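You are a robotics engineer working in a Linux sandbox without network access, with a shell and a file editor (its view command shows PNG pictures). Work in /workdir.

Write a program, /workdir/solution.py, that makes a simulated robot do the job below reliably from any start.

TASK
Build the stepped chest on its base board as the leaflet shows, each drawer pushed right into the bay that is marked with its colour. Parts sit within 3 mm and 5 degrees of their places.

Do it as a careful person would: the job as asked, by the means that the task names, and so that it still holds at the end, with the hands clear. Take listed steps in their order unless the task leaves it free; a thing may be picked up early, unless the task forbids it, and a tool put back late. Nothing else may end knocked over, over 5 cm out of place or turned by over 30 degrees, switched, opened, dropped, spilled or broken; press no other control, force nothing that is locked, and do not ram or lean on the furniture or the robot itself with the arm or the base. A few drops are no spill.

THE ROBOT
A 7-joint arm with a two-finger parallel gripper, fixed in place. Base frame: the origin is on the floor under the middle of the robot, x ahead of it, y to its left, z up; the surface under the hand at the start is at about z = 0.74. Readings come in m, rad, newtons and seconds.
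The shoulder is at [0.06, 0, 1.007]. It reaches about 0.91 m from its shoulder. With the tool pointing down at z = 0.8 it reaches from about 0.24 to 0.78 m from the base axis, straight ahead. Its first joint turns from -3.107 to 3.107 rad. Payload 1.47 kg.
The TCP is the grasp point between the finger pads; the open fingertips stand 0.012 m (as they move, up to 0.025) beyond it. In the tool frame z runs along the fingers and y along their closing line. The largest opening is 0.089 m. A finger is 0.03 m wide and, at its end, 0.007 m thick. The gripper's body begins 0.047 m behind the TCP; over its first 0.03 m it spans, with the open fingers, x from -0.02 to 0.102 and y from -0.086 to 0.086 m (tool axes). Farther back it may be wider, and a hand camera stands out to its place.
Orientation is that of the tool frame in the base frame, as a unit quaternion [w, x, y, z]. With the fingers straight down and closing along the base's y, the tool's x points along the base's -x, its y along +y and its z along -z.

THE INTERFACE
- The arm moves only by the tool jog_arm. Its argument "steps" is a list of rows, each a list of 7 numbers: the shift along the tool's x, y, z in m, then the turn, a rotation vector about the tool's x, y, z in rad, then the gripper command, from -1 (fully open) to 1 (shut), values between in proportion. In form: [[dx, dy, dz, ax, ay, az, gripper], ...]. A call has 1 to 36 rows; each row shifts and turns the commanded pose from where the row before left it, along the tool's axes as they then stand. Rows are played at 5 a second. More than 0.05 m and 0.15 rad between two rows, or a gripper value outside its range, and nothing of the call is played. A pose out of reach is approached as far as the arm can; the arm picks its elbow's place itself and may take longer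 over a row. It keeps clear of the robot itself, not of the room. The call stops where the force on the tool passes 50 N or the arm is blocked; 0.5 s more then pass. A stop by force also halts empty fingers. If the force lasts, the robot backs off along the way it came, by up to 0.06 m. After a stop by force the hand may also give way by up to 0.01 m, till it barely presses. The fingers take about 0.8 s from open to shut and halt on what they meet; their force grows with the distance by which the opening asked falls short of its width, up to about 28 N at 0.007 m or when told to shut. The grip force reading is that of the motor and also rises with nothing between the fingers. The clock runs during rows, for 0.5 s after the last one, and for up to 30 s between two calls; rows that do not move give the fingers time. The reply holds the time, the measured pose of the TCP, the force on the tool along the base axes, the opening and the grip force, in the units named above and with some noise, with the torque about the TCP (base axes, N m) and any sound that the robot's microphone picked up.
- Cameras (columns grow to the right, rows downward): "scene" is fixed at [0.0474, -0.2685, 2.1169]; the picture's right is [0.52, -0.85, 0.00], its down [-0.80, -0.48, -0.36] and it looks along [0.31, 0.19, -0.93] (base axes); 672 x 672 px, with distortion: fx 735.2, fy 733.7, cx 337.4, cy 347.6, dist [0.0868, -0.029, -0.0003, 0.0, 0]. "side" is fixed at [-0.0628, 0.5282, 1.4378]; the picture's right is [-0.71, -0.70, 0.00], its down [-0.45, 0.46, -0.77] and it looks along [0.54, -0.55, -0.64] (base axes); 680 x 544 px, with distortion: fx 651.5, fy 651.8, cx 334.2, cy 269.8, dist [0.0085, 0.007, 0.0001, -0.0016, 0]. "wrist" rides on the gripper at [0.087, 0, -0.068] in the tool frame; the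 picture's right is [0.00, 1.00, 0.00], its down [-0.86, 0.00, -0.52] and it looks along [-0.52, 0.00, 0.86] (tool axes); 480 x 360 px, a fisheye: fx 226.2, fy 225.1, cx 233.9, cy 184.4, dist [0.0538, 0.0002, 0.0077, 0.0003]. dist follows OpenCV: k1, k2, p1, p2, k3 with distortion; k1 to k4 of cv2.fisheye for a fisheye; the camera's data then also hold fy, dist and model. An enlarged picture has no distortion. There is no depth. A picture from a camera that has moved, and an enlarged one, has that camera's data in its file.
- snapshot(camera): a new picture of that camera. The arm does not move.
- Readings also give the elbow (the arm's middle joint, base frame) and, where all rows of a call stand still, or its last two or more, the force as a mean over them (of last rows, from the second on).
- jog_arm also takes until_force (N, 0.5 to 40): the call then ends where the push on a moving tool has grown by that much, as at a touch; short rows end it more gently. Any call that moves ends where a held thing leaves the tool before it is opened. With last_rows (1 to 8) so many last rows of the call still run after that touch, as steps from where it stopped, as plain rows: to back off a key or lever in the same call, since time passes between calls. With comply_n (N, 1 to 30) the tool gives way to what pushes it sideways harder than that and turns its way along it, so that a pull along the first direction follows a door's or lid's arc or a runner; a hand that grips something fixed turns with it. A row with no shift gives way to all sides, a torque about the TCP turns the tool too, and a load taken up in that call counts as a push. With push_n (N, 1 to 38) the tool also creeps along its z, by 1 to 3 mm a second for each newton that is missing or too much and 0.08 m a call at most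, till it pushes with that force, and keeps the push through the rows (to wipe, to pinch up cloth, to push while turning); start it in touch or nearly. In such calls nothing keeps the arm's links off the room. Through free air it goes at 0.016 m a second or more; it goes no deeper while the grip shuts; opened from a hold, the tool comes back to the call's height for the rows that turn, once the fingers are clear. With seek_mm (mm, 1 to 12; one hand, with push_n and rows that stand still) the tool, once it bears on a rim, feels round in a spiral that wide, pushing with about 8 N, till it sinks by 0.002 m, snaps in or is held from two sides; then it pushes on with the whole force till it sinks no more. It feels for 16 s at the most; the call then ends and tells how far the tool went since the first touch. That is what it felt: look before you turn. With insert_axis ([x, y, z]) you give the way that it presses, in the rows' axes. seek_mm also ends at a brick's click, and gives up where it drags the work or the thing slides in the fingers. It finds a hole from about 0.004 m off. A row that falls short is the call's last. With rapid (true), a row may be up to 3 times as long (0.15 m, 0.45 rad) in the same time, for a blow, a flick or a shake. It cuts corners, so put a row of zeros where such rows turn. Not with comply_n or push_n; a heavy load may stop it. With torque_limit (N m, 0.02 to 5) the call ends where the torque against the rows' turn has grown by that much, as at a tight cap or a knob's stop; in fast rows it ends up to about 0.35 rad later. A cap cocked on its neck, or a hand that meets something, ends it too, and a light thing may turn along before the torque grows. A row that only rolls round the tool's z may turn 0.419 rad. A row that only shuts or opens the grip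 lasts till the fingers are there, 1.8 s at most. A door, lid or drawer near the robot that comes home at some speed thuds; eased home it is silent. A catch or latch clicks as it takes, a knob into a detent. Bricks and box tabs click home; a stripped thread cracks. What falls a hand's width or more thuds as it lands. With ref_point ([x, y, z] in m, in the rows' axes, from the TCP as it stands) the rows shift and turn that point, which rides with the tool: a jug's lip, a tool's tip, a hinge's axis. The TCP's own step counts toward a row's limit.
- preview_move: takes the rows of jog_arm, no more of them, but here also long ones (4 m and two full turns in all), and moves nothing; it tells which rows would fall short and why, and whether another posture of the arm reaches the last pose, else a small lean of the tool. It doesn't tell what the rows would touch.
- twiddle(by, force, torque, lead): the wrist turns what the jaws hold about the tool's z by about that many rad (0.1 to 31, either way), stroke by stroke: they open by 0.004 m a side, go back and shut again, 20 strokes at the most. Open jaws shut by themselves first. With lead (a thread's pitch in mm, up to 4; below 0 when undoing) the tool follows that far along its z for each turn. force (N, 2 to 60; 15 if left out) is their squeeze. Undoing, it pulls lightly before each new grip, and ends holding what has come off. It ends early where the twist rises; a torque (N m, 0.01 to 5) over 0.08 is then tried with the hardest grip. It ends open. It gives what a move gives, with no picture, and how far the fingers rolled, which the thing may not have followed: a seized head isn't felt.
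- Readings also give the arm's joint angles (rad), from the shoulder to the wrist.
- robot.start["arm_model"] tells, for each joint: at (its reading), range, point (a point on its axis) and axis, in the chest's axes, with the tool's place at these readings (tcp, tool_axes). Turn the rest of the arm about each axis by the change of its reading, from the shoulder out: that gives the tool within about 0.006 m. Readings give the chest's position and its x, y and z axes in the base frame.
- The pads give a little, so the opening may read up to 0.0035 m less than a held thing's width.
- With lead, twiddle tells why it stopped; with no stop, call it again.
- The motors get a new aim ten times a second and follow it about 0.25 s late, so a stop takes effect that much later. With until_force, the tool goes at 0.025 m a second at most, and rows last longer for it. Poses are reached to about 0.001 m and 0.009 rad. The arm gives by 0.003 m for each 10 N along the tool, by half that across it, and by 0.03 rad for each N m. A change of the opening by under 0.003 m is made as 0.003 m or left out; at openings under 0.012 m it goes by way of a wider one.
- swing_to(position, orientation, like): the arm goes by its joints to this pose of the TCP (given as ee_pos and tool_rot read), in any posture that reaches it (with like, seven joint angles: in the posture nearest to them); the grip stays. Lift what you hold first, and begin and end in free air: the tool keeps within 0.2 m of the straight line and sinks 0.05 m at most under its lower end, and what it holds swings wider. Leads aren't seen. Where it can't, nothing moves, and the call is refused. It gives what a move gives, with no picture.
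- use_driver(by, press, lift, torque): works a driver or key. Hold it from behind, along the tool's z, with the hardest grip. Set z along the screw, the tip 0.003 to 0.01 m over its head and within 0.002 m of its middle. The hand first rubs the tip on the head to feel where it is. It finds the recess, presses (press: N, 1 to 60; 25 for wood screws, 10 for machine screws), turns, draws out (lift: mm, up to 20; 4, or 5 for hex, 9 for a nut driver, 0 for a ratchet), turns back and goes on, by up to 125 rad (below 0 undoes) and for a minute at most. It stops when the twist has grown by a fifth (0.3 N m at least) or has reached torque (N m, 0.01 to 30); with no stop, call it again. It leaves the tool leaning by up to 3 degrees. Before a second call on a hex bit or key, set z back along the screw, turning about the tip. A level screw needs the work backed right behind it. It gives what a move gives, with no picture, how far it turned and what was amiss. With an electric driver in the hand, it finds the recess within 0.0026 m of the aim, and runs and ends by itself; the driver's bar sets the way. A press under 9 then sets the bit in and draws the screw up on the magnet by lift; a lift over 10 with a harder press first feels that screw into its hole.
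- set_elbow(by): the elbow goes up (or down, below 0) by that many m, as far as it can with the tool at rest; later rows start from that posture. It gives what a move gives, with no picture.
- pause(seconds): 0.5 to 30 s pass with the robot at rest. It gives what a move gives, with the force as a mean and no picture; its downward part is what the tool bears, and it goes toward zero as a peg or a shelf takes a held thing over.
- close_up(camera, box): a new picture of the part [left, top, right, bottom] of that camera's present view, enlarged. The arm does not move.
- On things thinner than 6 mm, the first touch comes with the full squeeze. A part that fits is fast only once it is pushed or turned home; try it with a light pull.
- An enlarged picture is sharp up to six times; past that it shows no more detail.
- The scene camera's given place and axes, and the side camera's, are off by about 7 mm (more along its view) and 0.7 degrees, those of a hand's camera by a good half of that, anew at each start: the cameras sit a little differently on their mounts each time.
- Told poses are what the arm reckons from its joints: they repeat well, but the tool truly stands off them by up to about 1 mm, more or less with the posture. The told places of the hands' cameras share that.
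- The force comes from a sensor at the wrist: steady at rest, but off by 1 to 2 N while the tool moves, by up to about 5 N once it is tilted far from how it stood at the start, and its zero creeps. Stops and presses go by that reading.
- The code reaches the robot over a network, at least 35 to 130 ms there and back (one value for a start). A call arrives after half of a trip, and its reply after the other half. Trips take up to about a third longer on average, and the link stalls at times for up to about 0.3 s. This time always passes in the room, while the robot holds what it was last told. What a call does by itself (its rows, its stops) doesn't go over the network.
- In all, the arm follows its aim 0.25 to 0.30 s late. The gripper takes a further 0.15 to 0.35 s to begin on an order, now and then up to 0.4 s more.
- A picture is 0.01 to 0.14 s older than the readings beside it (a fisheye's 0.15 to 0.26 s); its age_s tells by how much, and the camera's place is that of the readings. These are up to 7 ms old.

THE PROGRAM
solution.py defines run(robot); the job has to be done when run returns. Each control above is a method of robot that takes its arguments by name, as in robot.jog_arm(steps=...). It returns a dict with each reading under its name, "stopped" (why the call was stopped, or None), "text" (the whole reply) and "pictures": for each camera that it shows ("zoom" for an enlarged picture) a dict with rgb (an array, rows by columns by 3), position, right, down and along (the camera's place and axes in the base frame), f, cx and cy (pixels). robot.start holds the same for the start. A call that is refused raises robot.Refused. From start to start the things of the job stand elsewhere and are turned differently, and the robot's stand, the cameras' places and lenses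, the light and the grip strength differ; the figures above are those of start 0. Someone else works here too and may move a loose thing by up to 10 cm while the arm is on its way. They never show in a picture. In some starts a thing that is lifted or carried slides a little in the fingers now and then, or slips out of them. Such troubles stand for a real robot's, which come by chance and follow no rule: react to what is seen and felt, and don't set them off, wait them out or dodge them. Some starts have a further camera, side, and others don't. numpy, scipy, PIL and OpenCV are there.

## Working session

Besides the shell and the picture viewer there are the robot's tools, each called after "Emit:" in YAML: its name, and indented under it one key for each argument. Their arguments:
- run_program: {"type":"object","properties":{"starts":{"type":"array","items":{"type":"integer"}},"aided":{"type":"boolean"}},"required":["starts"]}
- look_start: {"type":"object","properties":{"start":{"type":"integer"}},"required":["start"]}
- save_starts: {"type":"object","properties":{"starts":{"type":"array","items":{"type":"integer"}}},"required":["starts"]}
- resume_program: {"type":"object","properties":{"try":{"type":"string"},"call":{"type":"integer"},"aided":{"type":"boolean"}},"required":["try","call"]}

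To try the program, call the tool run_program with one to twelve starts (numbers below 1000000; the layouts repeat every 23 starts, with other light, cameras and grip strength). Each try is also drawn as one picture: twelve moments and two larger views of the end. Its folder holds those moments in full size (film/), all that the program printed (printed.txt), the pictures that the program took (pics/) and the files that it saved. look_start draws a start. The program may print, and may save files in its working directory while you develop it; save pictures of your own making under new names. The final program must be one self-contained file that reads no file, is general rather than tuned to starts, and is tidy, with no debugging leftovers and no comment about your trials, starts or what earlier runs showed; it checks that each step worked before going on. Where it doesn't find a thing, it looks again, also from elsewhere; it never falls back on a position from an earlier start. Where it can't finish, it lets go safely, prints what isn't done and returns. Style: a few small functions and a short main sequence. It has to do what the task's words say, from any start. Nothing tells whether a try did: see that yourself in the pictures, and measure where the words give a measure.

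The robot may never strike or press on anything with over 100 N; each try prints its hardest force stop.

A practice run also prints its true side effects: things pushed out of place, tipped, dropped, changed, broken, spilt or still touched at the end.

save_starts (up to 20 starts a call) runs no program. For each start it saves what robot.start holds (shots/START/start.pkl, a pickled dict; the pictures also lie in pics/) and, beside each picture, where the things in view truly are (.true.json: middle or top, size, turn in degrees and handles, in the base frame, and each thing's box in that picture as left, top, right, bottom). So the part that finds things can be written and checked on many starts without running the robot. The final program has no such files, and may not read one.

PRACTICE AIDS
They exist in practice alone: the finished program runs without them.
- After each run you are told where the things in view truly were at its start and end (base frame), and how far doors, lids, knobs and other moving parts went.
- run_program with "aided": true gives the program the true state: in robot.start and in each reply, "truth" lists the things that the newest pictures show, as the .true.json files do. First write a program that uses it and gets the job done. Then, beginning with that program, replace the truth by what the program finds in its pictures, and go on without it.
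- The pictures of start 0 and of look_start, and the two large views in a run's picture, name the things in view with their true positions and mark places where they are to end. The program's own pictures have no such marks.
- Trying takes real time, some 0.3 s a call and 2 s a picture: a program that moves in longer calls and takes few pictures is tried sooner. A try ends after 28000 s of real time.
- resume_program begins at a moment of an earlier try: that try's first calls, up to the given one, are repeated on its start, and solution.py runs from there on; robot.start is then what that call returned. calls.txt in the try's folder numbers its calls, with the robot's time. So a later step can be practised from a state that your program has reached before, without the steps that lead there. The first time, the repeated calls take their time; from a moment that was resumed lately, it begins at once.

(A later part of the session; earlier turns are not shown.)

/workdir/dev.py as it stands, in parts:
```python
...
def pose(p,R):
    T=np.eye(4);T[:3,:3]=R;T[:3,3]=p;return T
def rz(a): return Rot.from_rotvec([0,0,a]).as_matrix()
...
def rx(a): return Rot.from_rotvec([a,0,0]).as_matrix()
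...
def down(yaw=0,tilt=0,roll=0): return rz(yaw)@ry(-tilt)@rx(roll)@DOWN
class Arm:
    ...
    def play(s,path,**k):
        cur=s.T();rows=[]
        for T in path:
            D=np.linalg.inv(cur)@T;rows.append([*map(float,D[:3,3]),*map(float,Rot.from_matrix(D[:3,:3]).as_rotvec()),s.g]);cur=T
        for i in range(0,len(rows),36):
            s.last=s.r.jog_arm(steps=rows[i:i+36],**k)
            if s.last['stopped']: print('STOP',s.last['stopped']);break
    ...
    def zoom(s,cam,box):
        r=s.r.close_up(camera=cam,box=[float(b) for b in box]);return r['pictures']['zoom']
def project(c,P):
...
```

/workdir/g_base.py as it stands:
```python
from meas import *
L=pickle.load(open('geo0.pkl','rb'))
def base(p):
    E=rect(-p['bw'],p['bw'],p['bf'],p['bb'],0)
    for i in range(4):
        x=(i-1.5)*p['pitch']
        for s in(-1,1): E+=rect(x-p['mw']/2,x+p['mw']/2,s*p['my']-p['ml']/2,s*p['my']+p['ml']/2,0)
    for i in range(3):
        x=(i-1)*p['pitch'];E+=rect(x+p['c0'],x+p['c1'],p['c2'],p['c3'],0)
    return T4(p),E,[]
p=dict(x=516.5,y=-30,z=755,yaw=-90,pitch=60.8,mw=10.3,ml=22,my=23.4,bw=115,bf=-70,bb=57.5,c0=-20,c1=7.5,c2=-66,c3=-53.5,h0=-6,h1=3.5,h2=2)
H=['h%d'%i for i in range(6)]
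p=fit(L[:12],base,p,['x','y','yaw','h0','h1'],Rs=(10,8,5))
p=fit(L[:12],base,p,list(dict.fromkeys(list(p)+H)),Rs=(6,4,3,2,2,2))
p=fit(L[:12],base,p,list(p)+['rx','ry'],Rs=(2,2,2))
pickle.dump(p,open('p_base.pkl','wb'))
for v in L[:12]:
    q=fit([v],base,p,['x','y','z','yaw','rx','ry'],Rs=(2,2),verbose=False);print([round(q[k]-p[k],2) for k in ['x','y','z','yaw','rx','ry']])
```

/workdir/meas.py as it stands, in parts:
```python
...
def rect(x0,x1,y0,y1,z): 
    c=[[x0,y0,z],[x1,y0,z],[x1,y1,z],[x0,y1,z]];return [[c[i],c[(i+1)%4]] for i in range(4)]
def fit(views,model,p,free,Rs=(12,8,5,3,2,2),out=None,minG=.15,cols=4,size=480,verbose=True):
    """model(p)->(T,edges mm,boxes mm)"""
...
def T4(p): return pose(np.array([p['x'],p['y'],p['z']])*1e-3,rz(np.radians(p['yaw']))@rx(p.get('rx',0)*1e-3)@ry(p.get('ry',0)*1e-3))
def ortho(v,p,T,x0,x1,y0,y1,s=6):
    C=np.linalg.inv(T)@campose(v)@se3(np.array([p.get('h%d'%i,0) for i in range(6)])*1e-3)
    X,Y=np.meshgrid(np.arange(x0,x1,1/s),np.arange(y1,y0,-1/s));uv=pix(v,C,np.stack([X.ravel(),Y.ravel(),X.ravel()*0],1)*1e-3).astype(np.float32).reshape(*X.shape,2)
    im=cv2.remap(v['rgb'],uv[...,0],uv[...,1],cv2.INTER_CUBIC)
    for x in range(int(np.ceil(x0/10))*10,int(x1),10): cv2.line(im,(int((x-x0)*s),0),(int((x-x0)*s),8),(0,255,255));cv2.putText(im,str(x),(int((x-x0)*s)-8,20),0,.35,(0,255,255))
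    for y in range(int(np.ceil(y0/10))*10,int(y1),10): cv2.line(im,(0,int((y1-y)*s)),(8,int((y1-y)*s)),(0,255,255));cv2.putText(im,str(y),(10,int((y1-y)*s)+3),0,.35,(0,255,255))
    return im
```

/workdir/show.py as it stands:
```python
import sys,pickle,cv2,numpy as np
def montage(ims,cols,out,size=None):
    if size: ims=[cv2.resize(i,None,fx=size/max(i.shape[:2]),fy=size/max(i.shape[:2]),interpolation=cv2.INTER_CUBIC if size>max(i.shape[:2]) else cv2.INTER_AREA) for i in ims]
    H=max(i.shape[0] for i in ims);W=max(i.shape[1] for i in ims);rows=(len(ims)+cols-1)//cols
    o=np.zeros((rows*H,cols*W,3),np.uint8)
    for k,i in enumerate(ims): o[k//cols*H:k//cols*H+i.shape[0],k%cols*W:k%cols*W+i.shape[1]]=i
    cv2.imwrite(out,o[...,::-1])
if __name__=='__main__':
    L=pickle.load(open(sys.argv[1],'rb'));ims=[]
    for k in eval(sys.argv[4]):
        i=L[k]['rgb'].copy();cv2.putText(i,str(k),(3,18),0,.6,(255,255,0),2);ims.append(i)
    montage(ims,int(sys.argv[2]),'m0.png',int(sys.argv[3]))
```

```bash
cd /workdir; cat > g_up.py <<'E'
from meas import *
L=pickle.load(open('geo0.pkl','rb'));H={k:v for k,v in pickle.load(open('p_base.pkl','rb')).items() if k[0]=='h'}
def up(p):
    w,l,h=p['w'],p['l'],p['H']
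    E=rect(-w,w,-l,l,0)
    E+=[[[x,y,0],[x,y,-h]] for x in(-w,w) for y in(-l,l)]
    return T4(p),E,[[-w,w,-l,l,-h,0],[-2.5,2.5,-14,14,0,5]]
P={}
for j,(n,x,y,z,h) in enumerate([('end',686,182,886,115),('inner',735,94.7,886,115),('med',661,225.7,842,70),('short',711,138,798,30)]):
    vs=[L[k] for k in range(42+j,86,5)]
    if n=='short': vs=[L[k] for k in (55,60,65,70,85,80)]
    p=dict(x=x,y=y,z=z,yaw=-61,w=4.5,l=45,H=h,**H)
    p=fit(vs,up,p,['x','y','z','yaw'],Rs=(5,4,3,2));p=fit(vs,up,p,['x','y','z','yaw','w','l','rx','ry'],Rs=(2,1.5,1.5));P[n]=p
pickle.dump(P,open('p_up.pkl','wb'))
def side(p,s): # plane of a face; picture x = part Y
    return T4(p)@pose([s*.0045,0,0],np.array([[0,0,1],[1,0,0],[0,1,0.]]))
ims=[ortho(L[72],P['end'],side(P['end'],1),-55,55,-125,15,5.5),ortho(L[73],P['inner'],side(P['inner'],1),-55,55,-125,15,5.5),ortho(L[48],P['inner'],side(P['inner'],-1),-55,55,-125,15,5.5)]
ims+=[ortho(L[k],P[n],T4(P[n])@pose([0,0,0],rz(np.pi/2)),-50,50,-14,14,6) for k,n in((57,'end'),(58,'inner'),(54,'med'))]
montage(ims,3,'m0.png')
E
time python3 g_up.py
```

```text
med px [0.47, 0.22, 0.37, 0.8, 1.4, 0.65, 0.85, 0.46, 0.68]
{'x': 686.51, 'y': 181.48, 'z': 884.78, 'yaw': -60.66}
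med px [0.25, 0.18, 0.36, 0.51, 0.85, 0.49, 0.66, 0.24, 0.4]
{'x': 686.45, 'y': 181.6, 'z': 884.76, 'yaw': -60.45, 'w': 4.12, 'l': 45.08, 'rx': 1.27, 'ry': -0.09}
med px [0.18, 0.4, 0.36, 0.75, 0.82, 0.45, 1.14, 0.56, 0.93]
{'x': 735.69, 'y': 94.52, 'z': 884.56, 'yaw': -60.66}
med px [0.24, 0.34, 0.24, 0.47, 0.64, 0.54, 0.35, 0.23, 0.35]
{'x': 735.63, 'y': 94.71, 'z': 884.64, 'yaw': -60.61, 'w': 4.15, 'l': 45.08, 'rx': 0.41, 'ry': -2.75}
med px [0.43, 0.6, 0.63, 0.59, 0.51, 0.36, 1.19, 0.38, 0.8]
{'x': 662.0, 'y': 224.96, 'z': 840.65, 'yaw': -60.4}
med px [0.27, 0.6, 0.24, 0.23, 0.53, 0.26, 1.03, 0.35, 0.78]
{'x': 662.12, 'y': 224.91, 'z': 840.52, 'yaw': -60.68, 'w': 4.2, 'l': 45.06, 'rx': -1.71, 'ry': 6.79}
med px [0.23, 0.43, 0.2, 0.19, 0.32, 0.53]
{'x': 711.21, 'y': 138.01, 'z': 796.39, 'yaw': -60.44}
med px [0.17, 0.22, 0.04, 0.11, 0.46, 0.36]
{'x': 711.17, 'y': 138.37, 'z': 796.08, 'yaw': -60.57, 'w': 4.02, 'l': 45.09, 'rx': -2.49, 'ry': -8.74}
real	0m2.294s
user	0m3.084s
sys	0m0.200s
```

View /workdir/m0.png

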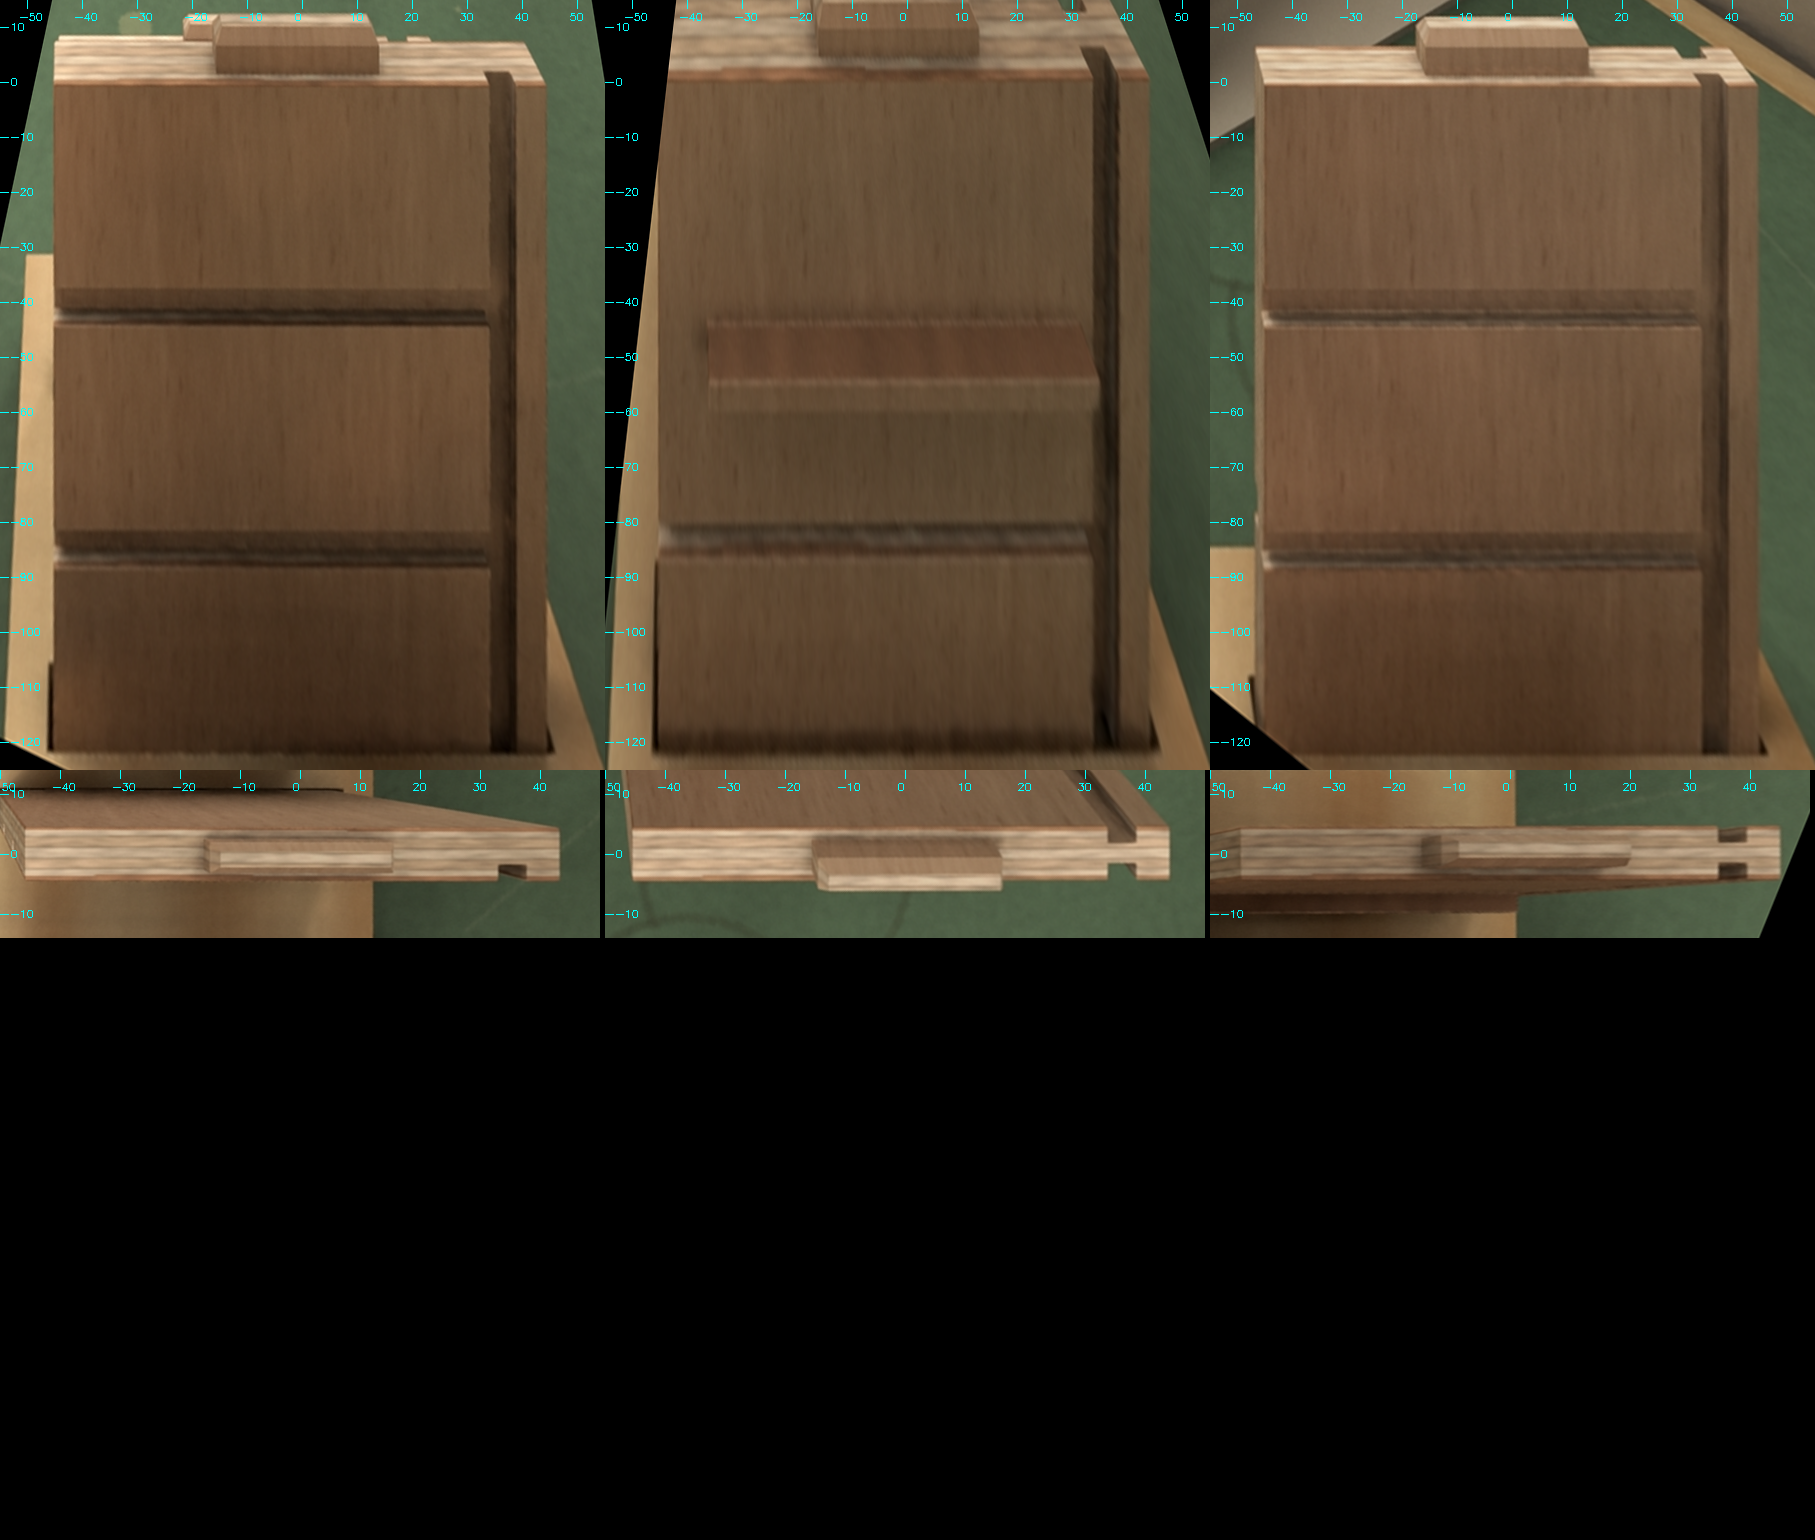

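```bash
cd /workdir; cat > g_rest.py <<'E'
from meas import *
L=pickle.load(open('geo0.pkl','rb'));H={k:v for k,v in pickle.load(open('p_base.pkl','rb')).items() if k[0]=='h'}
def slab(p):
    w,l,t=p['w'],p['l'],p['t'];E=rect(-w,w,-l,l,0)+rect(-w,w,-l,l,-t)
    for k in 'abc':
        if k+'0' in p: E+=rect(*[p[k+str(i)] for i in range(4)],0)
    return T4(p),E,[[-w,w,-l,l,-t,0]]
X=['x','y','z','yaw']
def go(vs,m,p,skip=()):
    p=dict(p,**H);p=fit(vs,m,p,X,Rs=(6,4,3),verbose=False);return fit(vs,m,p,[k for k in p if k[0]!='h' and k not in skip],Rs=(4,3,2,1.5,1.5))
n=go(L[26:31],slab,dict(x=341,y=57,z=768,yaw=-88,w=29,l=47,t=8,a0=20,a1=26,a2=-15,a3=15))
w=go(L[31:36],slab,dict(x=335,y=253,z=768,yaw=-88,w=34.5,l=47,t=8,a0=25.5,a1=31.5,a2=-15,a3=15,b0=-31.5,b1=-25.5,b2=-15,b3=15,c0=-15,c1=15,c2=27,c3=33))
s=go(L[36:41],slab,dict(x=458,y=334,z=766,yaw=-68,w=26.5,l=39.5,t=6))
def drawer(p):
    f,b,w,h,fw,fh,ft,wl=[p[k] for k in 'f b w H fw fh ft wl'.split()]
    E=rect(-fw,fw,-ft,0,fh)+[[[x,y,0],[x,y,fh]] for x in(-fw,fw) for y in(-ft,0)]
    for x in(-w,w,-w+wl,w-wl): E+=[[[x,1,h],[x,b-4,h]]]
    E+=[[[-w+wl,b-f,h],[w-wl,b-f,h]]]+[[[x,1,0],[x,b-4,0]] for x in(-w,w)]+[[[-w+3,b,z],[w-3,b,z]] for z in (p['H2'],)]
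    return T4(p),E,[[-fw,fw,-ft,0,0,fh],[-w,w,0,b-2,0,h]]
c,sn=np.cos(np.radians(-82)),np.sin(np.radians(-82))
d=go(L[20:26],drawer,dict(x=347+25*sn,y=-231-25*c,z=740,yaw=-82,f=4,b=71,w=22.5,H=33,H2=31,fw=23.5,fh=37,ft=6,wl=4),skip=('z',))
def panel(p):
    w,l,h=p['w'],p['l'],p['H'];return T4(p),rect(-w+2,w-2,-l,l,0)[::2]+[[[x,y,-3],[x,y,-h]] for x in(-w,w) for y in(-l,l)]+[[[x,-l,0],[x,l,0]] for x in(-w,w)],[[-w,w,-l,l,-h,0]]
t=go(L[12:16],panel,dict(x=648,y=-281,z=869.5,yaw=-90,w=26.5,l=2,H=95),skip=('H',))
def face(p,y): return T4(p)@pose([0,y*1e-3,0],rx(np.pi/2))
def top(p,z=0): return T4(p)@pose([0,0,z*1e-3],np.eye(3))
def side(p,s): return T4(p)@pose([s*1e-3,0,0],np.array([[0,0,1],[1,0,0],[0,1,0.]]))
montage([ortho(L[39],s,top(s),-45,45,-48,48,6),ortho(L[21],d,top(d,d['H']),-40,40,-25,75,6),ortho(L[22],d,side(d,d['w']),-22,78,-10,50,6),ortho(L[22],d,top(d,18.5),-40,40,-25,75,6),ortho(L[12],t,face(t,-2),-40,40,-110,10,5),ortho(L[16],t,face(t,-2),100,185,-135,-70,7)],3,'m0.png')
E
time python3 g_rest.py
```

```text
med px [0.64, 0.1, 0.16, 0.21, 0.3]
{'x': 341.54, 'y': 56.48, 'z': 768.35, 'yaw': -88.28, 'w': 28.86, 'l': 46.79, 't': 7.75, 'a0': 20.03, 'a1': 25.9, 'a2': -15.6, 'a3': 15.4}
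med px [1.23, 0.12, 0.18, 0.09, 0.16]
{'x': 335.12, 'y': 252.7, 'z': 768.3, 'yaw': -88.25, 'w': 34.33, 'l': 46.84, 't': 7.82, 'a0': 25.52, 'a1': 31.38, 'a2': -15.57, 'a3': 15.32, 'b0': -31.31, 'b1': -25.48, 'b2': -15.34, 'b3': 15.31, 'c0': -15.24, 'c1': 15.32, 'c2': 27.0, 'c3': 31.18}
med px [0.26, 0.79, 0.29, 0.16, 0.58]
{'x': 458.82, 'y': 333.7, 'z': 766.66, 'yaw': -67.76, 'w': 26.37, 'l': 39.1, 't': 5.58}
med px [0.63, 0.39, 0.27, 0.61, 0.36, 0.19]
{'x': 321.23, 'y': -234.9, 'yaw': -82.42, 'f': 5.63, 'b': 72.34, 'w': 23.14, 'H': 31.82, 'H2': 30.22, 'fw': 23.02, 'fh': 36.82, 'ft': 5.79, 'wl': 3.78}
med px [0.07, 0.2, 0.37, 0.62]
{'x': 648.17, 'y': -281.67, 'z': 867.86, 'yaw': -90.54, 'w': 26.26, 'l': 2.3}
real	0m2.608s
user	0m4.048s
sys	0m0.146s
```

View /workdir/m0.png

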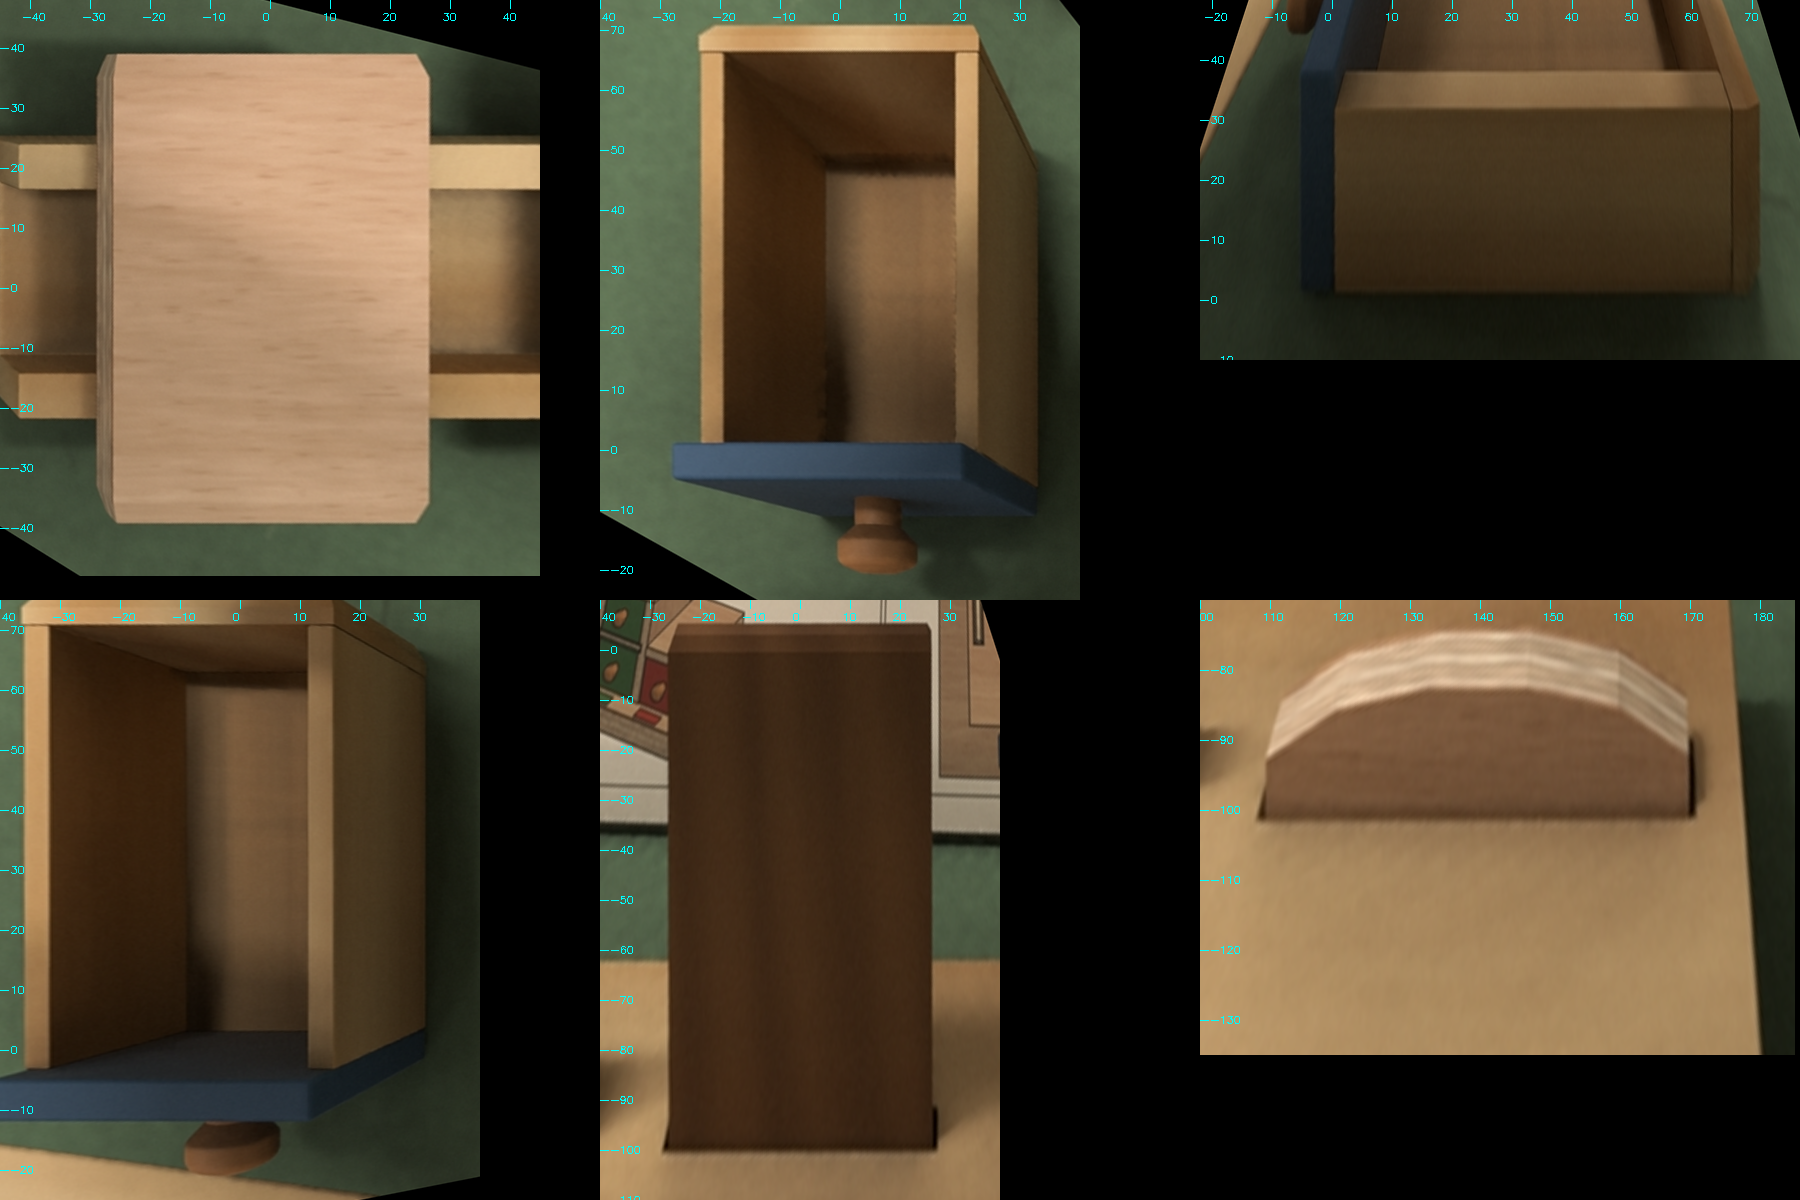

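```bash
cd /workdir
cat > solution.py <<'E'
import sys
sys.path.insert(0,'/workdir')
from dev import *
np.set_printoptions(suppress=True,linewidth=200)
def run(robot):
    a=Arm(robot)
    T=pose([.5,0,.9],down(0,.2));a.go(T)
    def raw(d,still=3,n=1):
        a.last=robot.jog_arm(steps=[[*map(float,np.array(d)*1e-3),-1]]*n+[[0]*6+[-1]]*still)
        E=np.linalg.inv(T)@a.T();print(d,np.round(E[:3,3]*1e3,1),np.round(Rot.from_matrix(E[:3,:3]).as_rotvec()*1e3))
    raw([0]*6);raw([0]*6)
    for k in (0,1,2):
        for s in (.3,.3,.3,-.3,-.3,-.3,-.3):
            d=[0]*6;d[k]=s;raw(d)
    for k in (3,5):
        for s in (3,3,3,-3,-3,-3):
            d=[0]*6;d[k]=s;raw(d)
    raw([0,0,-20,0,0,0],n=3);raw([0]*6);raw([0,0,20,0,0,0],n=3);raw([0]*6)
    sc=robot.start['pictures']['side']
    for yaw,gs in ((-.8,(-1,.1,.8)),(-2.37,(.1,))):
        a.go(pose([.45,0,1.0],down(yaw,.55 if yaw>-1 else 0,0 if yaw>-1 else -.55)))
        for g in gs:
            a.g=g;a.play([a.T()]*6);c=project(sc,a.T()[:3,3]-a.T()[:3,2]*.09)
            z=a.zoom('side',[*(c-130),*(c+130)]);z['T']=a.T();a.log.append(z)
    pickle.dump(a.log,open('log.pkl','wb'))
E
```

```text
(no output)
```

Emit:
run_program:
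  starts: [0]

```text
start 0: the program crashed; ended at 62 s after 43 calls; force stops 0; side effects: none; picture: runs/005_start0/film.png
truly, at the start (base frame, m): tall end upright middle [0.686, 0.182, 0.819], turned -61.0 degrees; tall inner upright middle [0.736, 0.093, 0.819], turned -61.0 degrees; medium upright middle [0.662, 0.224, 0.797], turned -61.0 degrees; short upright middle [0.711, 0.138, 0.775], turned -61.0 degrees; tall back panel middle [0.648, -0.281, 0.807], turned -90.0 degrees; medium back panel middle [0.648, -0.212, 0.787], turned -90.0 degrees; short back panel middle [0.647, -0.351, 0.775], turned -90.0 degrees; wide top board middle [0.335, 0.253, 0.764], turned -88.0 degrees; narrow top board middle [0.338, 0.15, 0.764], turned -88.0 degrees; narrow top board middle [0.341, 0.057, 0.764], turned -88.0 degrees; crest strip middle [0.647, -0.421, 0.77], turned -90.0 degrees; blue chest drawer middle [0.496, -0.339, 0.758], turned 99.0 degrees; shelf board middle [0.458, 0.334, 0.763], turned -68.0 degrees; blue chest drawer middle [0.347, -0.231, 0.758], turned -82.0 degrees; shelf board middle [0.49, 0.255, 0.763], turned -68.0 degrees; blue chest drawer middle [0.348, -0.447, 0.758], turned -79.0 degrees
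truly, at the end (base frame, m): tall end upright middle [0.686, 0.182, 0.819], turned -61.0 degrees; tall inner upright middle [0.736, 0.093, 0.819], turned -61.0 degrees; medium upright middle [0.662, 0.224, 0.797], turned -61.0 degrees; short upright middle [0.711, 0.138, 0.775], turned -61.0 degrees; tall back panel middle [0.648, -0.281, 0.807], turned -90.0 degrees; medium back panel middle [0.648, -0.212, 0.787], turned -90.0 degrees; short back panel middle [0.647, -0.351, 0.775], turned -90.0 degrees; wide top board middle [0.335, 0.253, 0.764], turned -88.0 degrees; narrow top board middle [0.338, 0.15, 0.764], turned -88.0 degrees; narrow top board middle [0.341, 0.057, 0.764], turned -88.0 degrees; crest strip middle [0.647, -0.421, 0.77], turned -90.0 degrees; blue chest drawer middle [0.496, -0.339, 0.758], turned 99.0 degrees; shelf board middle [0.458, 0.334, 0.763], turned -68.0 degrees; blue chest drawer middle [0.347, -0.231, 0.758], turned -82.0 degrees; shelf board middle [0.49, 0.255, 0.763], turned -68.0 degrees; blue chest drawer middle [0.348, -0.447, 0.758], turned -79.0 degrees
4.]
[-0.3, 0, 0, 0, 0, 0] [ 0.3  0.3 -0.1] [0. 4. 4.]
[-0.3, 0, 0, 0, 0, 0] [ 0.3  0.3 -0.1] [0. 4. 4.]
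[-0.3, 0, 0, 0, 0, 0] [ 0.3  0.3 -0.1] [0. 4. 4.]
[0, 0.3, 0, 0, 0, 0] [ 0.3  0.3 -0.1] [0. 4. 4.]
[0, 0.3, 0, 0, 0, 0] [ 0.3  0.3 -0.1] [0. 4. 4.]
[0, 0.3, 0, 0, 0, 0] [-0.7  1.   0.1] [0. 4. 4.]
[0, -0.3, 0, 0, 0, 0] [-0.7  1.   0.1] [0. 4. 4.]
[0, -0.3, 0, 0, 0, 0] [-0.7  1.   0.1] [0. 4. 4.]
[0, -0.3, 0, 0, 0, 0] [ 0.1  0.5 -0. ] [0. 4. 4.]
[0, -0.3, 0, 0, 0, 0] [-0.3 -0.4  0.1] [0. 4. 4.]
[0, 0, 0.3, 0, 0, 0] [-0.3 -0.4  0.1] [0. 4. 4.]
[0, 0, 0.3, 0, 0, 0] [-0.3 -0.4  0.1] [0. 4. 4.]
[0, 0, 0.3, 0, 0, 0] [-0.1 -0.5  1.1] [0. 4. 4.]
[0, 0, -0.3, 0, 0, 0] [-0.1 -0.5  1. ] [0. 4. 4.]
[0, 0, -0.3, 0, 0, 0] [-0.1 -0.5  0.1] [0. 4. 4.]
[0, 0, -0.3, 0, 0, 0] [-0.1 -0.5  0.2] [0. 4. 4.]
[0, 0, -0.3, 0, 0, 0] [-0.1 -0.5  0.2] [0. 4. 4.]
[0, 0, 0, 3, 0, 0] [-0.1 -0.5  0.2] [0. 4. 4.]
[0, 0, 0, 3, 0, 0] [ 0.  -0.4  0.2] [ 8. -0.  1.]
[0, 0, 0, 3, 0, 0] [ 0.  -0.4  0.2] [ 8. -0.  1.]
[0, 0, 0, -3, 0, 0] [ 0.  -0.4  0.2] [ 8. -0.  1.]
[0, 0, 0, -3, 0, 0] [ 0.  -0.4  0.2] [ 8. -0.  1.]
[0, 0, 0, -3, 0, 0] [ 0.  -0.5  0.2] [0. 4. 4.]
[0, 0, 0, 0, 0, 3] [ 0.  -0.5  0.2] [0. 4. 4.]
[0, 0, 0, 0, 0, 3] [ 0.  -0.5  0.2] [0. 4. 4.]
[0, 0, 0, 0, 0, 3] [ 0.  -0.5  0.2] [0. 4. 4.]
[0, 0, 0, 0, 0, -3] [ 0.  -0.5  0.2] [0. 4. 4.]
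[0, 0, 0, 0, 0, -3] [ 0.  -0.5  0.2] [0. 4. 4.]
[0, 0, 0, 0, 0, -3] [ 0.  -0.5  0.2] [0. 4. 4.]
[0, 0, -20, 0, 0, 0] [ -0.   -0.1 -60.6] [0. 4. 4.]
[0, 0, 0, 0, 0, 0] [ -0.   -0.1 -60.5] [0. 4. 4.]
[0, 0, 20, 0, 0, 0] [-0.   0.3 -0.2] [0. 4. 4.]
[0, 0, 0, 0, 0, 0] [-0.1  0.3 -0.3] [0. 4. 4.]
go [0.45 0.   1.  ] err [-0.7 -0.7  0.2] [-0.  3.  0.] [1.021, -0.663, -0.653, 2.503, -0.997, 1.199, -1.504] 60.3 [5.061, -1.745]
Traceback (most recent call last):
  File "solution.py", line 24, in run
    z=a.zoom('side',[*(c-130),*(c+130)]);z['T']=a.T();a.log.append(z)
  File "/workdir/dev.py", line 31, in zoom
    r=s.r.close_up(camera=cam,box=[float(b) for b in box]);return r['pictures']['zoom']
Refused: -1.6793257050850343 is not a number from 0 to 544
```

```bash
cd /workdir; head -22 runs/005_start0/printed.txt | cut -c1-100; python3 - <<'E'
from meas import *
L=pickle.load(open('runs/005_start0/log.pkl','rb'))
A=pose([0,0,0],np.array([[0,0,1],[1,0,0],[0,-1,0.]]));B=pose([0,0,0],np.array([[1,0,0],[0,0,1],[0,-1,0.]]))
montage([ortho(v,{},v['T']@(A if k<3 else B),*((-100,100) if k<3 else (-80,120)),-40,260,2.4) for k,v in enumerate(L)],4,'m0.png')
E
```

```text
go [0.5 0.  0.9] err [0.3 0.5 0. ] [0. 4. 4.] [1.461, -0.731, -1.353, 2.379, -0.949, 0.962, -2.456] 
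[0, 0, 0, 0, 0, 0] [ 0.2  0.5 -0. ] [0. 4. 4.]
[0, 0, 0, 0, 0, 0] [ 0.2  0.5 -0. ] [0. 4. 4.]
[0.3, 0, 0, 0, 0, 0] [ 0.2  0.5 -0. ] [0. 4. 4.]
[0.3, 0, 0, 0, 0, 0] [ 0.2  0.5 -0. ] [0. 4. 4.]
[0.3, 0, 0, 0, 0, 0] [ 1.1  0.  -0.2] [0. 4. 4.]
[-0.3, 0, 0, 0, 0, 0] [ 1.   0.  -0.2] [0. 4. 4.]
[-0.3, 0, 0, 0, 0, 0] [ 0.3  0.3 -0.1] [0. 4. 4.]
[-0.3, 0, 0, 0, 0, 0] [ 0.3  0.3 -0.1] [0. 4. 4.]
[-0.3, 0, 0, 0, 0, 0] [ 0.3  0.3 -0.1] [0. 4. 4.]
[0, 0.3, 0, 0, 0, 0] [ 0.3  0.3 -0.1] [0. 4. 4.]
[0, 0.3, 0, 0, 0, 0] [ 0.3  0.3 -0.1] [0. 4. 4.]
[0, 0.3, 0, 0, 0, 0] [-0.7  1.   0.1] [0. 4. 4.]
[0, -0.3, 0, 0, 0, 0] [-0.7  1.   0.1] [0. 4. 4.]
[0, -0.3, 0, 0, 0, 0] [-0.7  1.   0.1] [0. 4. 4.]
[0, -0.3, 0, 0, 0, 0] [ 0.1  0.5 -0. ] [0. 4. 4.]
[0, -0.3, 0, 0, 0, 0] [-0.3 -0.4  0.1] [0. 4. 4.]
[0, 0, 0.3, 0, 0, 0] [-0.3 -0.4  0.1] [0. 4. 4.]
[0, 0, 0.3, 0, 0, 0] [-0.3 -0.4  0.1] [0. 4. 4.]
[0, 0, 0.3, 0, 0, 0] [-0.1 -0.5  1.1] [0. 4. 4.]
[0, 0, -0.3, 0, 0, 0] [-0.1 -0.5  1. ] [0. 4. 4.]
[0, 0, -0.3, 0, 0, 0] [-0.1 -0.5  0.1] [0. 4. 4.]Traceback (most recent call last):
  File "<stdin>", line 2, in <module>
FileNotFoundError: [Errno 2] No such file or directory: 'runs/005_start0/log.pkl'
```

View /workdir/m0.png

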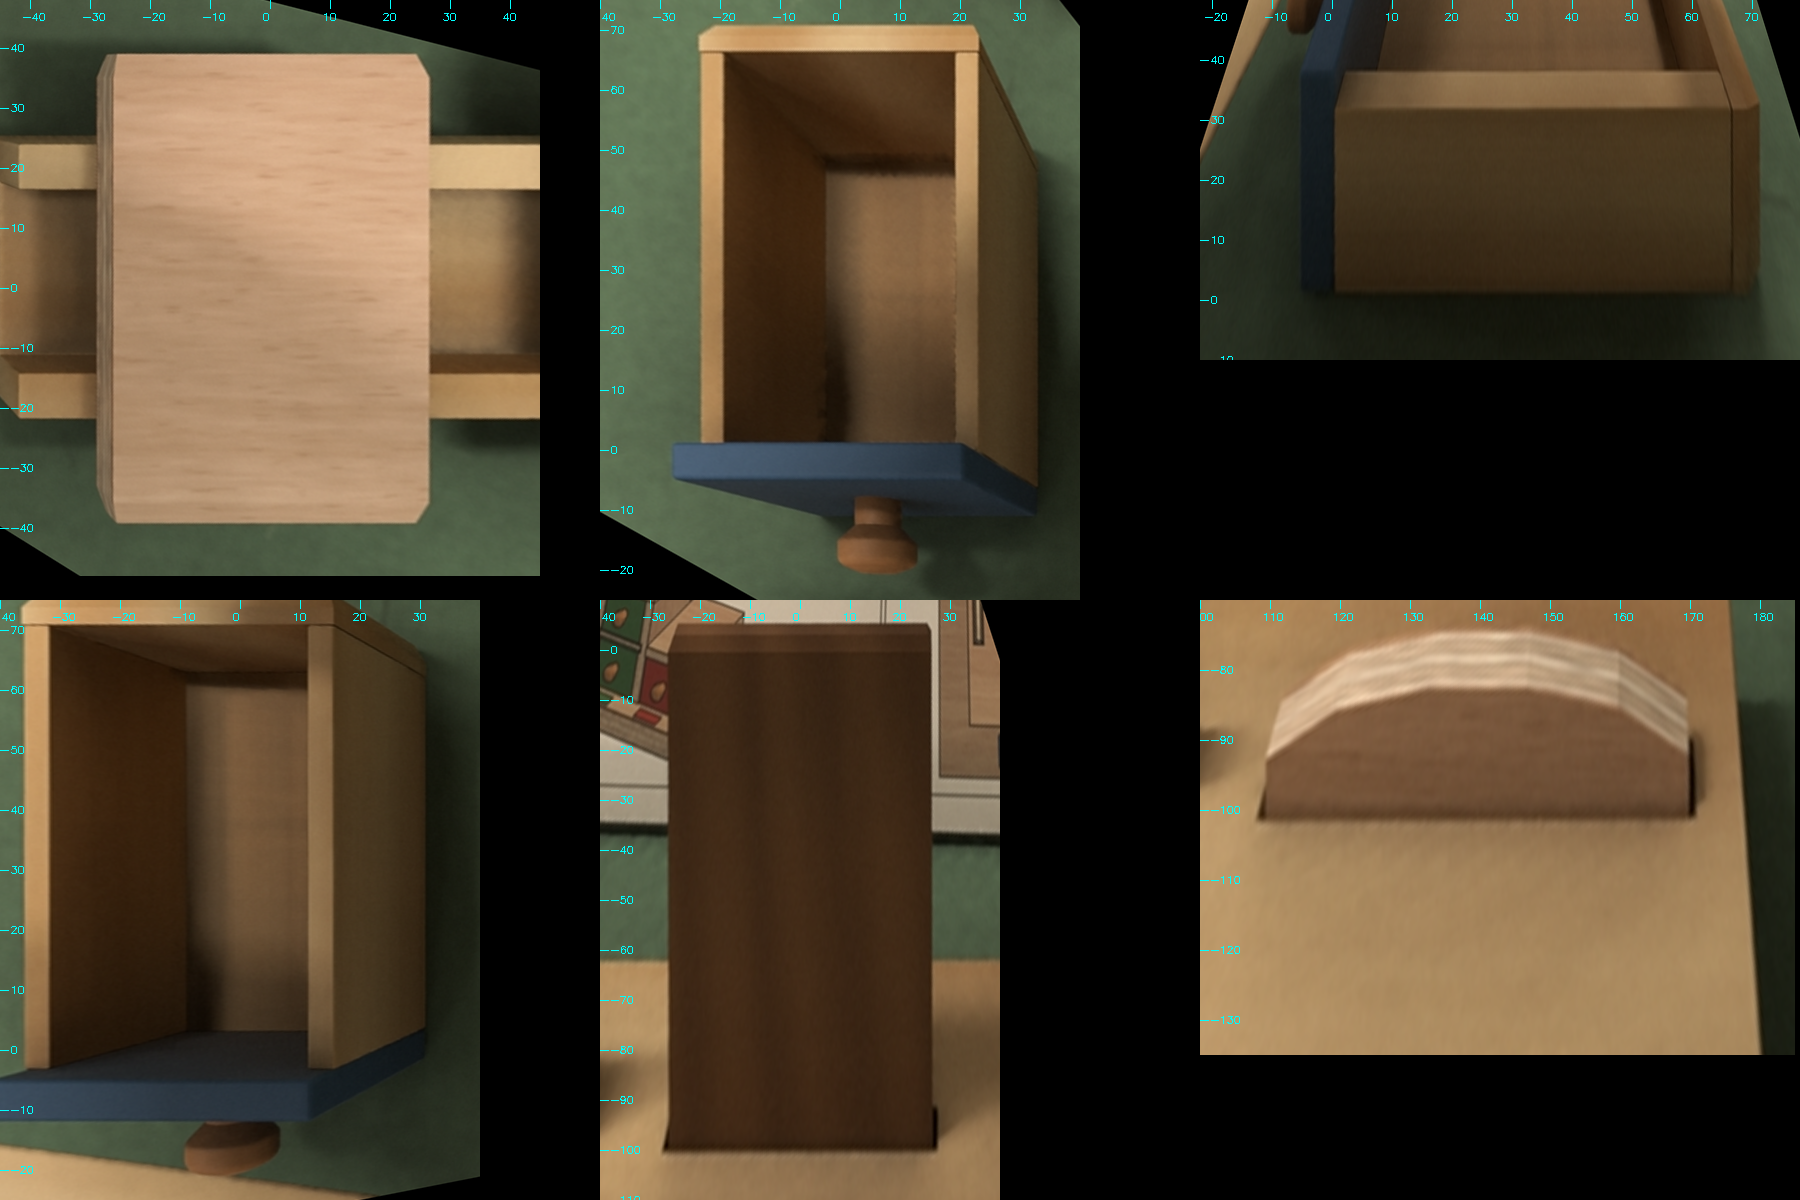

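```bash
cd /workdir; cat > solution.py <<'E'
import sys
sys.path.insert(0,'/workdir')
from dev import *
def run(robot):
    a=Arm(robot);cmd=a.T();rng=np.random.default_rng(0);out=[]
    def to(T,still=2):
        nonlocal cmd
        D=np.linalg.inv(cmd)@T;v=Rot.from_matrix(D[:3,:3]).as_rotvec();n=int(max(np.linalg.norm(D[:3,3])/.04,np.linalg.norm(v)/.14))+1
        rows=[];cur=cmd
        for u in np.arange(1,n+1)/n:
            N=cmd@pose(D[:3,3]*u,Rot.from_rotvec(v*u).as_matrix());d=np.linalg.inv(cur)@N;cur=N
            rows.append([*map(float,d[:3,3]),*map(float,Rot.from_matrix(d[:3,:3]).as_rotvec()),-1])
        a.last=robot.jog_arm(steps=rows+[[0]*6+[-1]]*still);cmd=T
    for T in (pose([.5,0,.9],down(0,.2)),pose([.5,0.05,.95],down(-1.3,0))):
        to(T)
        for i in range(70):
            to(T@pose(rng.uniform(-.002,.002,3),Rot.from_rotvec(rng.uniform(-.015,.015,3)*(i>34)).as_matrix()));out.append((cmd,a.T(),a.last['joint angles']))
    pickle.dump(out,open('lat.pkl','wb'))
    sc=robot.start['pictures']['side']
    for yaw,gs in ((-.8,(-1,.1,.8)),(-2.37,(.1,))):
        a.go(pose([.45,0,.93],down(yaw,.55 if yaw>-1 else 0,0 if yaw>-1 else -.55)))
        for g in gs:
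            a.g=g;a.play([a.T()]*6);c=project(sc,a.T()[:3,3]-a.T()[:3,2]*.09)
            z=a.zoom('side',[*np.maximum(c-130,0),*(c+130)]);z['T']=a.T();a.log.append(z)
    pickle.dump(a.log,open('log.pkl','wb'))
E
```

```text
(no output)
```

Emit:
run_program:
  starts: [0]

```text
start 0: the program ran to its end; ended at 191 s after 152 calls; force stops 0; side effects: none; picture: runs/006_start0/film.png
truly, at the start (base frame, m): tall end upright middle [0.686, 0.182, 0.819], turned -61.0 degrees; tall inner upright middle [0.736, 0.093, 0.819], turned -61.0 degrees; medium upright middle [0.662, 0.224, 0.797], turned -61.0 degrees; short upright middle [0.711, 0.138, 0.775], turned -61.0 degrees; tall back panel middle [0.648, -0.281, 0.807], turned -90.0 degrees; medium back panel middle [0.648, -0.212, 0.787], turned -90.0 degrees; short back panel middle [0.647, -0.351, 0.775], turned -90.0 degrees; wide top board middle [0.335, 0.253, 0.764], turned -88.0 degrees; narrow top board middle [0.338, 0.15, 0.764], turned -88.0 degrees; narrow top board middle [0.341, 0.057, 0.764], turned -88.0 degrees; crest strip middle [0.647, -0.421, 0.77], turned -90.0 degrees; blue chest drawer middle [0.496, -0.339, 0.758], turned 99.0 degrees; shelf board middle [0.458, 0.334, 0.763], turned -68.0 degrees; blue chest drawer middle [0.347, -0.231, 0.758], turned -82.0 degrees; shelf board middle [0.49, 0.255, 0.763], turned -68.0 degrees; blue chest drawer middle [0.348, -0.447, 0.758], turned -79.0 degrees
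truly, at the end (base frame, m): tall end upright middle [0.686, 0.182, 0.819], turned -61.0 degrees; tall inner upright middle [0.736, 0.093, 0.819], turned -61.0 degrees; medium upright middle [0.662, 0.224, 0.797], turned -61.0 degrees; short upright middle [0.711, 0.138, 0.775], turned -61.0 degrees; tall back panel middle [0.648, -0.281, 0.807], turned -90.0 degrees; medium back panel middle [0.648, -0.212, 0.787], turned -90.0 degrees; short back panel middle [0.647, -0.351, 0.775], turned -90.0 degrees; wide top board middle [0.335, 0.253, 0.764], turned -88.0 degrees; narrow top board middle [0.338, 0.15, 0.764], turned -88.0 degrees; narrow top board middle [0.341, 0.057, 0.764], turned -88.0 degrees; crest strip middle [0.647, -0.421, 0.77], turned -90.0 degrees; blue chest drawer middle [0.496, -0.339, 0.758], turned 99.0 degrees; shelf board middle [0.458, 0.334, 0.763], turned -68.0 degrees; blue chest drawer middle [0.347, -0.231, 0.758], turned -82.0 degrees; shelf board middle [0.49, 0.255, 0.763], turned -68.0 degrees; blue chest drawer middle [0.348, -0.447, 0.758], turned -79.0 degrees
go [0.45 0.   0.93] err [-0.5  0.1 -0. ] [ 2. -3.  0.] [1.129, -0.613, -0.845, 2.609, -1.161, 1.072, -1.347] 176.5 [4.538, -1.745]
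go [0.45 0.   0.93] err [ 0.4  0.3 -0.3] [-3. -3. -1.] [0.89, 0.309, -1.178, 1.979, 0.513, 1.583, -1.253] 188.3 [4.887, -1.92]
```

```bash
cd /workdir; python3 - <<'E'
from meas import *
np.set_printoptions(suppress=True,linewidth=200,precision=2)
L=pickle.load(open('runs/006_start0/log.pkl','rb'))
A=pose([0,0,0],np.array([[0,0,1],[1,0,0],[0,-1,0.]]));B=pose([0,0,0],np.array([[1,0,0],[0,0,1],[0,-1,0.]]))
ims=[ortho(v,{},v['T']@(A if k<3 else B),*((-100,100) if k<3 else (-80,120)),-40,260,2.4) for k,v in enumerate(L)]
O=pickle.load(open('runs/006_start0/lat.pkl','rb'))
pl=[]
for s in (0,35,70,105):
    P=np.array([o[1][:3,3] for o in O[s:s+35]])*1e3;C=np.array([o[0][:3,3] for o in O[s:s+35]])*1e3
    E=np.array([Rot.from_matrix(o[1][:3,:3]@o[0][:3,:3].T).as_rotvec() for o in O[s:s+35]])*1e3
    print((P-C).mean(0),(P-C).std(0),abs(P-C).max(0),E.mean(0),E.std(0))
    im=np.full((720,480,3),255,np.uint8);P-=P.mean(0)
    for p in P: cv2.circle(im,(int(240+p[0]*60),int(180+p[1]*60)),4,(0,0,0),-1);cv2.circle(im,(int(240+p[0]*60),int(540+p[2]*60)),4,(200,0,0),-1)
    pl.append(im)
montage(ims+pl,4,'m0.png')
E
```

```text
[-0.12  0.12  0.01] [0.33 0.32 0.26] [0.82 0.66 0.55] [ 0.4   3.65 -3.98] [0. 0. 0.]
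[-0.19  0.18 -0.17] [0.31 0.28 0.31] [0.83 0.68 0.89] [0.59 0.74 1.08] [2.35 2.72 2.37]
[-0.2  -0.12 -0.14] [0.27 0.29 0.26] [0.72 0.77 0.66] [-0.37  2.72  3.  ] [0.06 0.47 0.  ]
[ 0.07 -0.12 -0.1 ] [0.37 0.21 0.35] [0.78 0.53 0.93] [1.15 0.55 1.28] [2.79 2.45 3.07]
```

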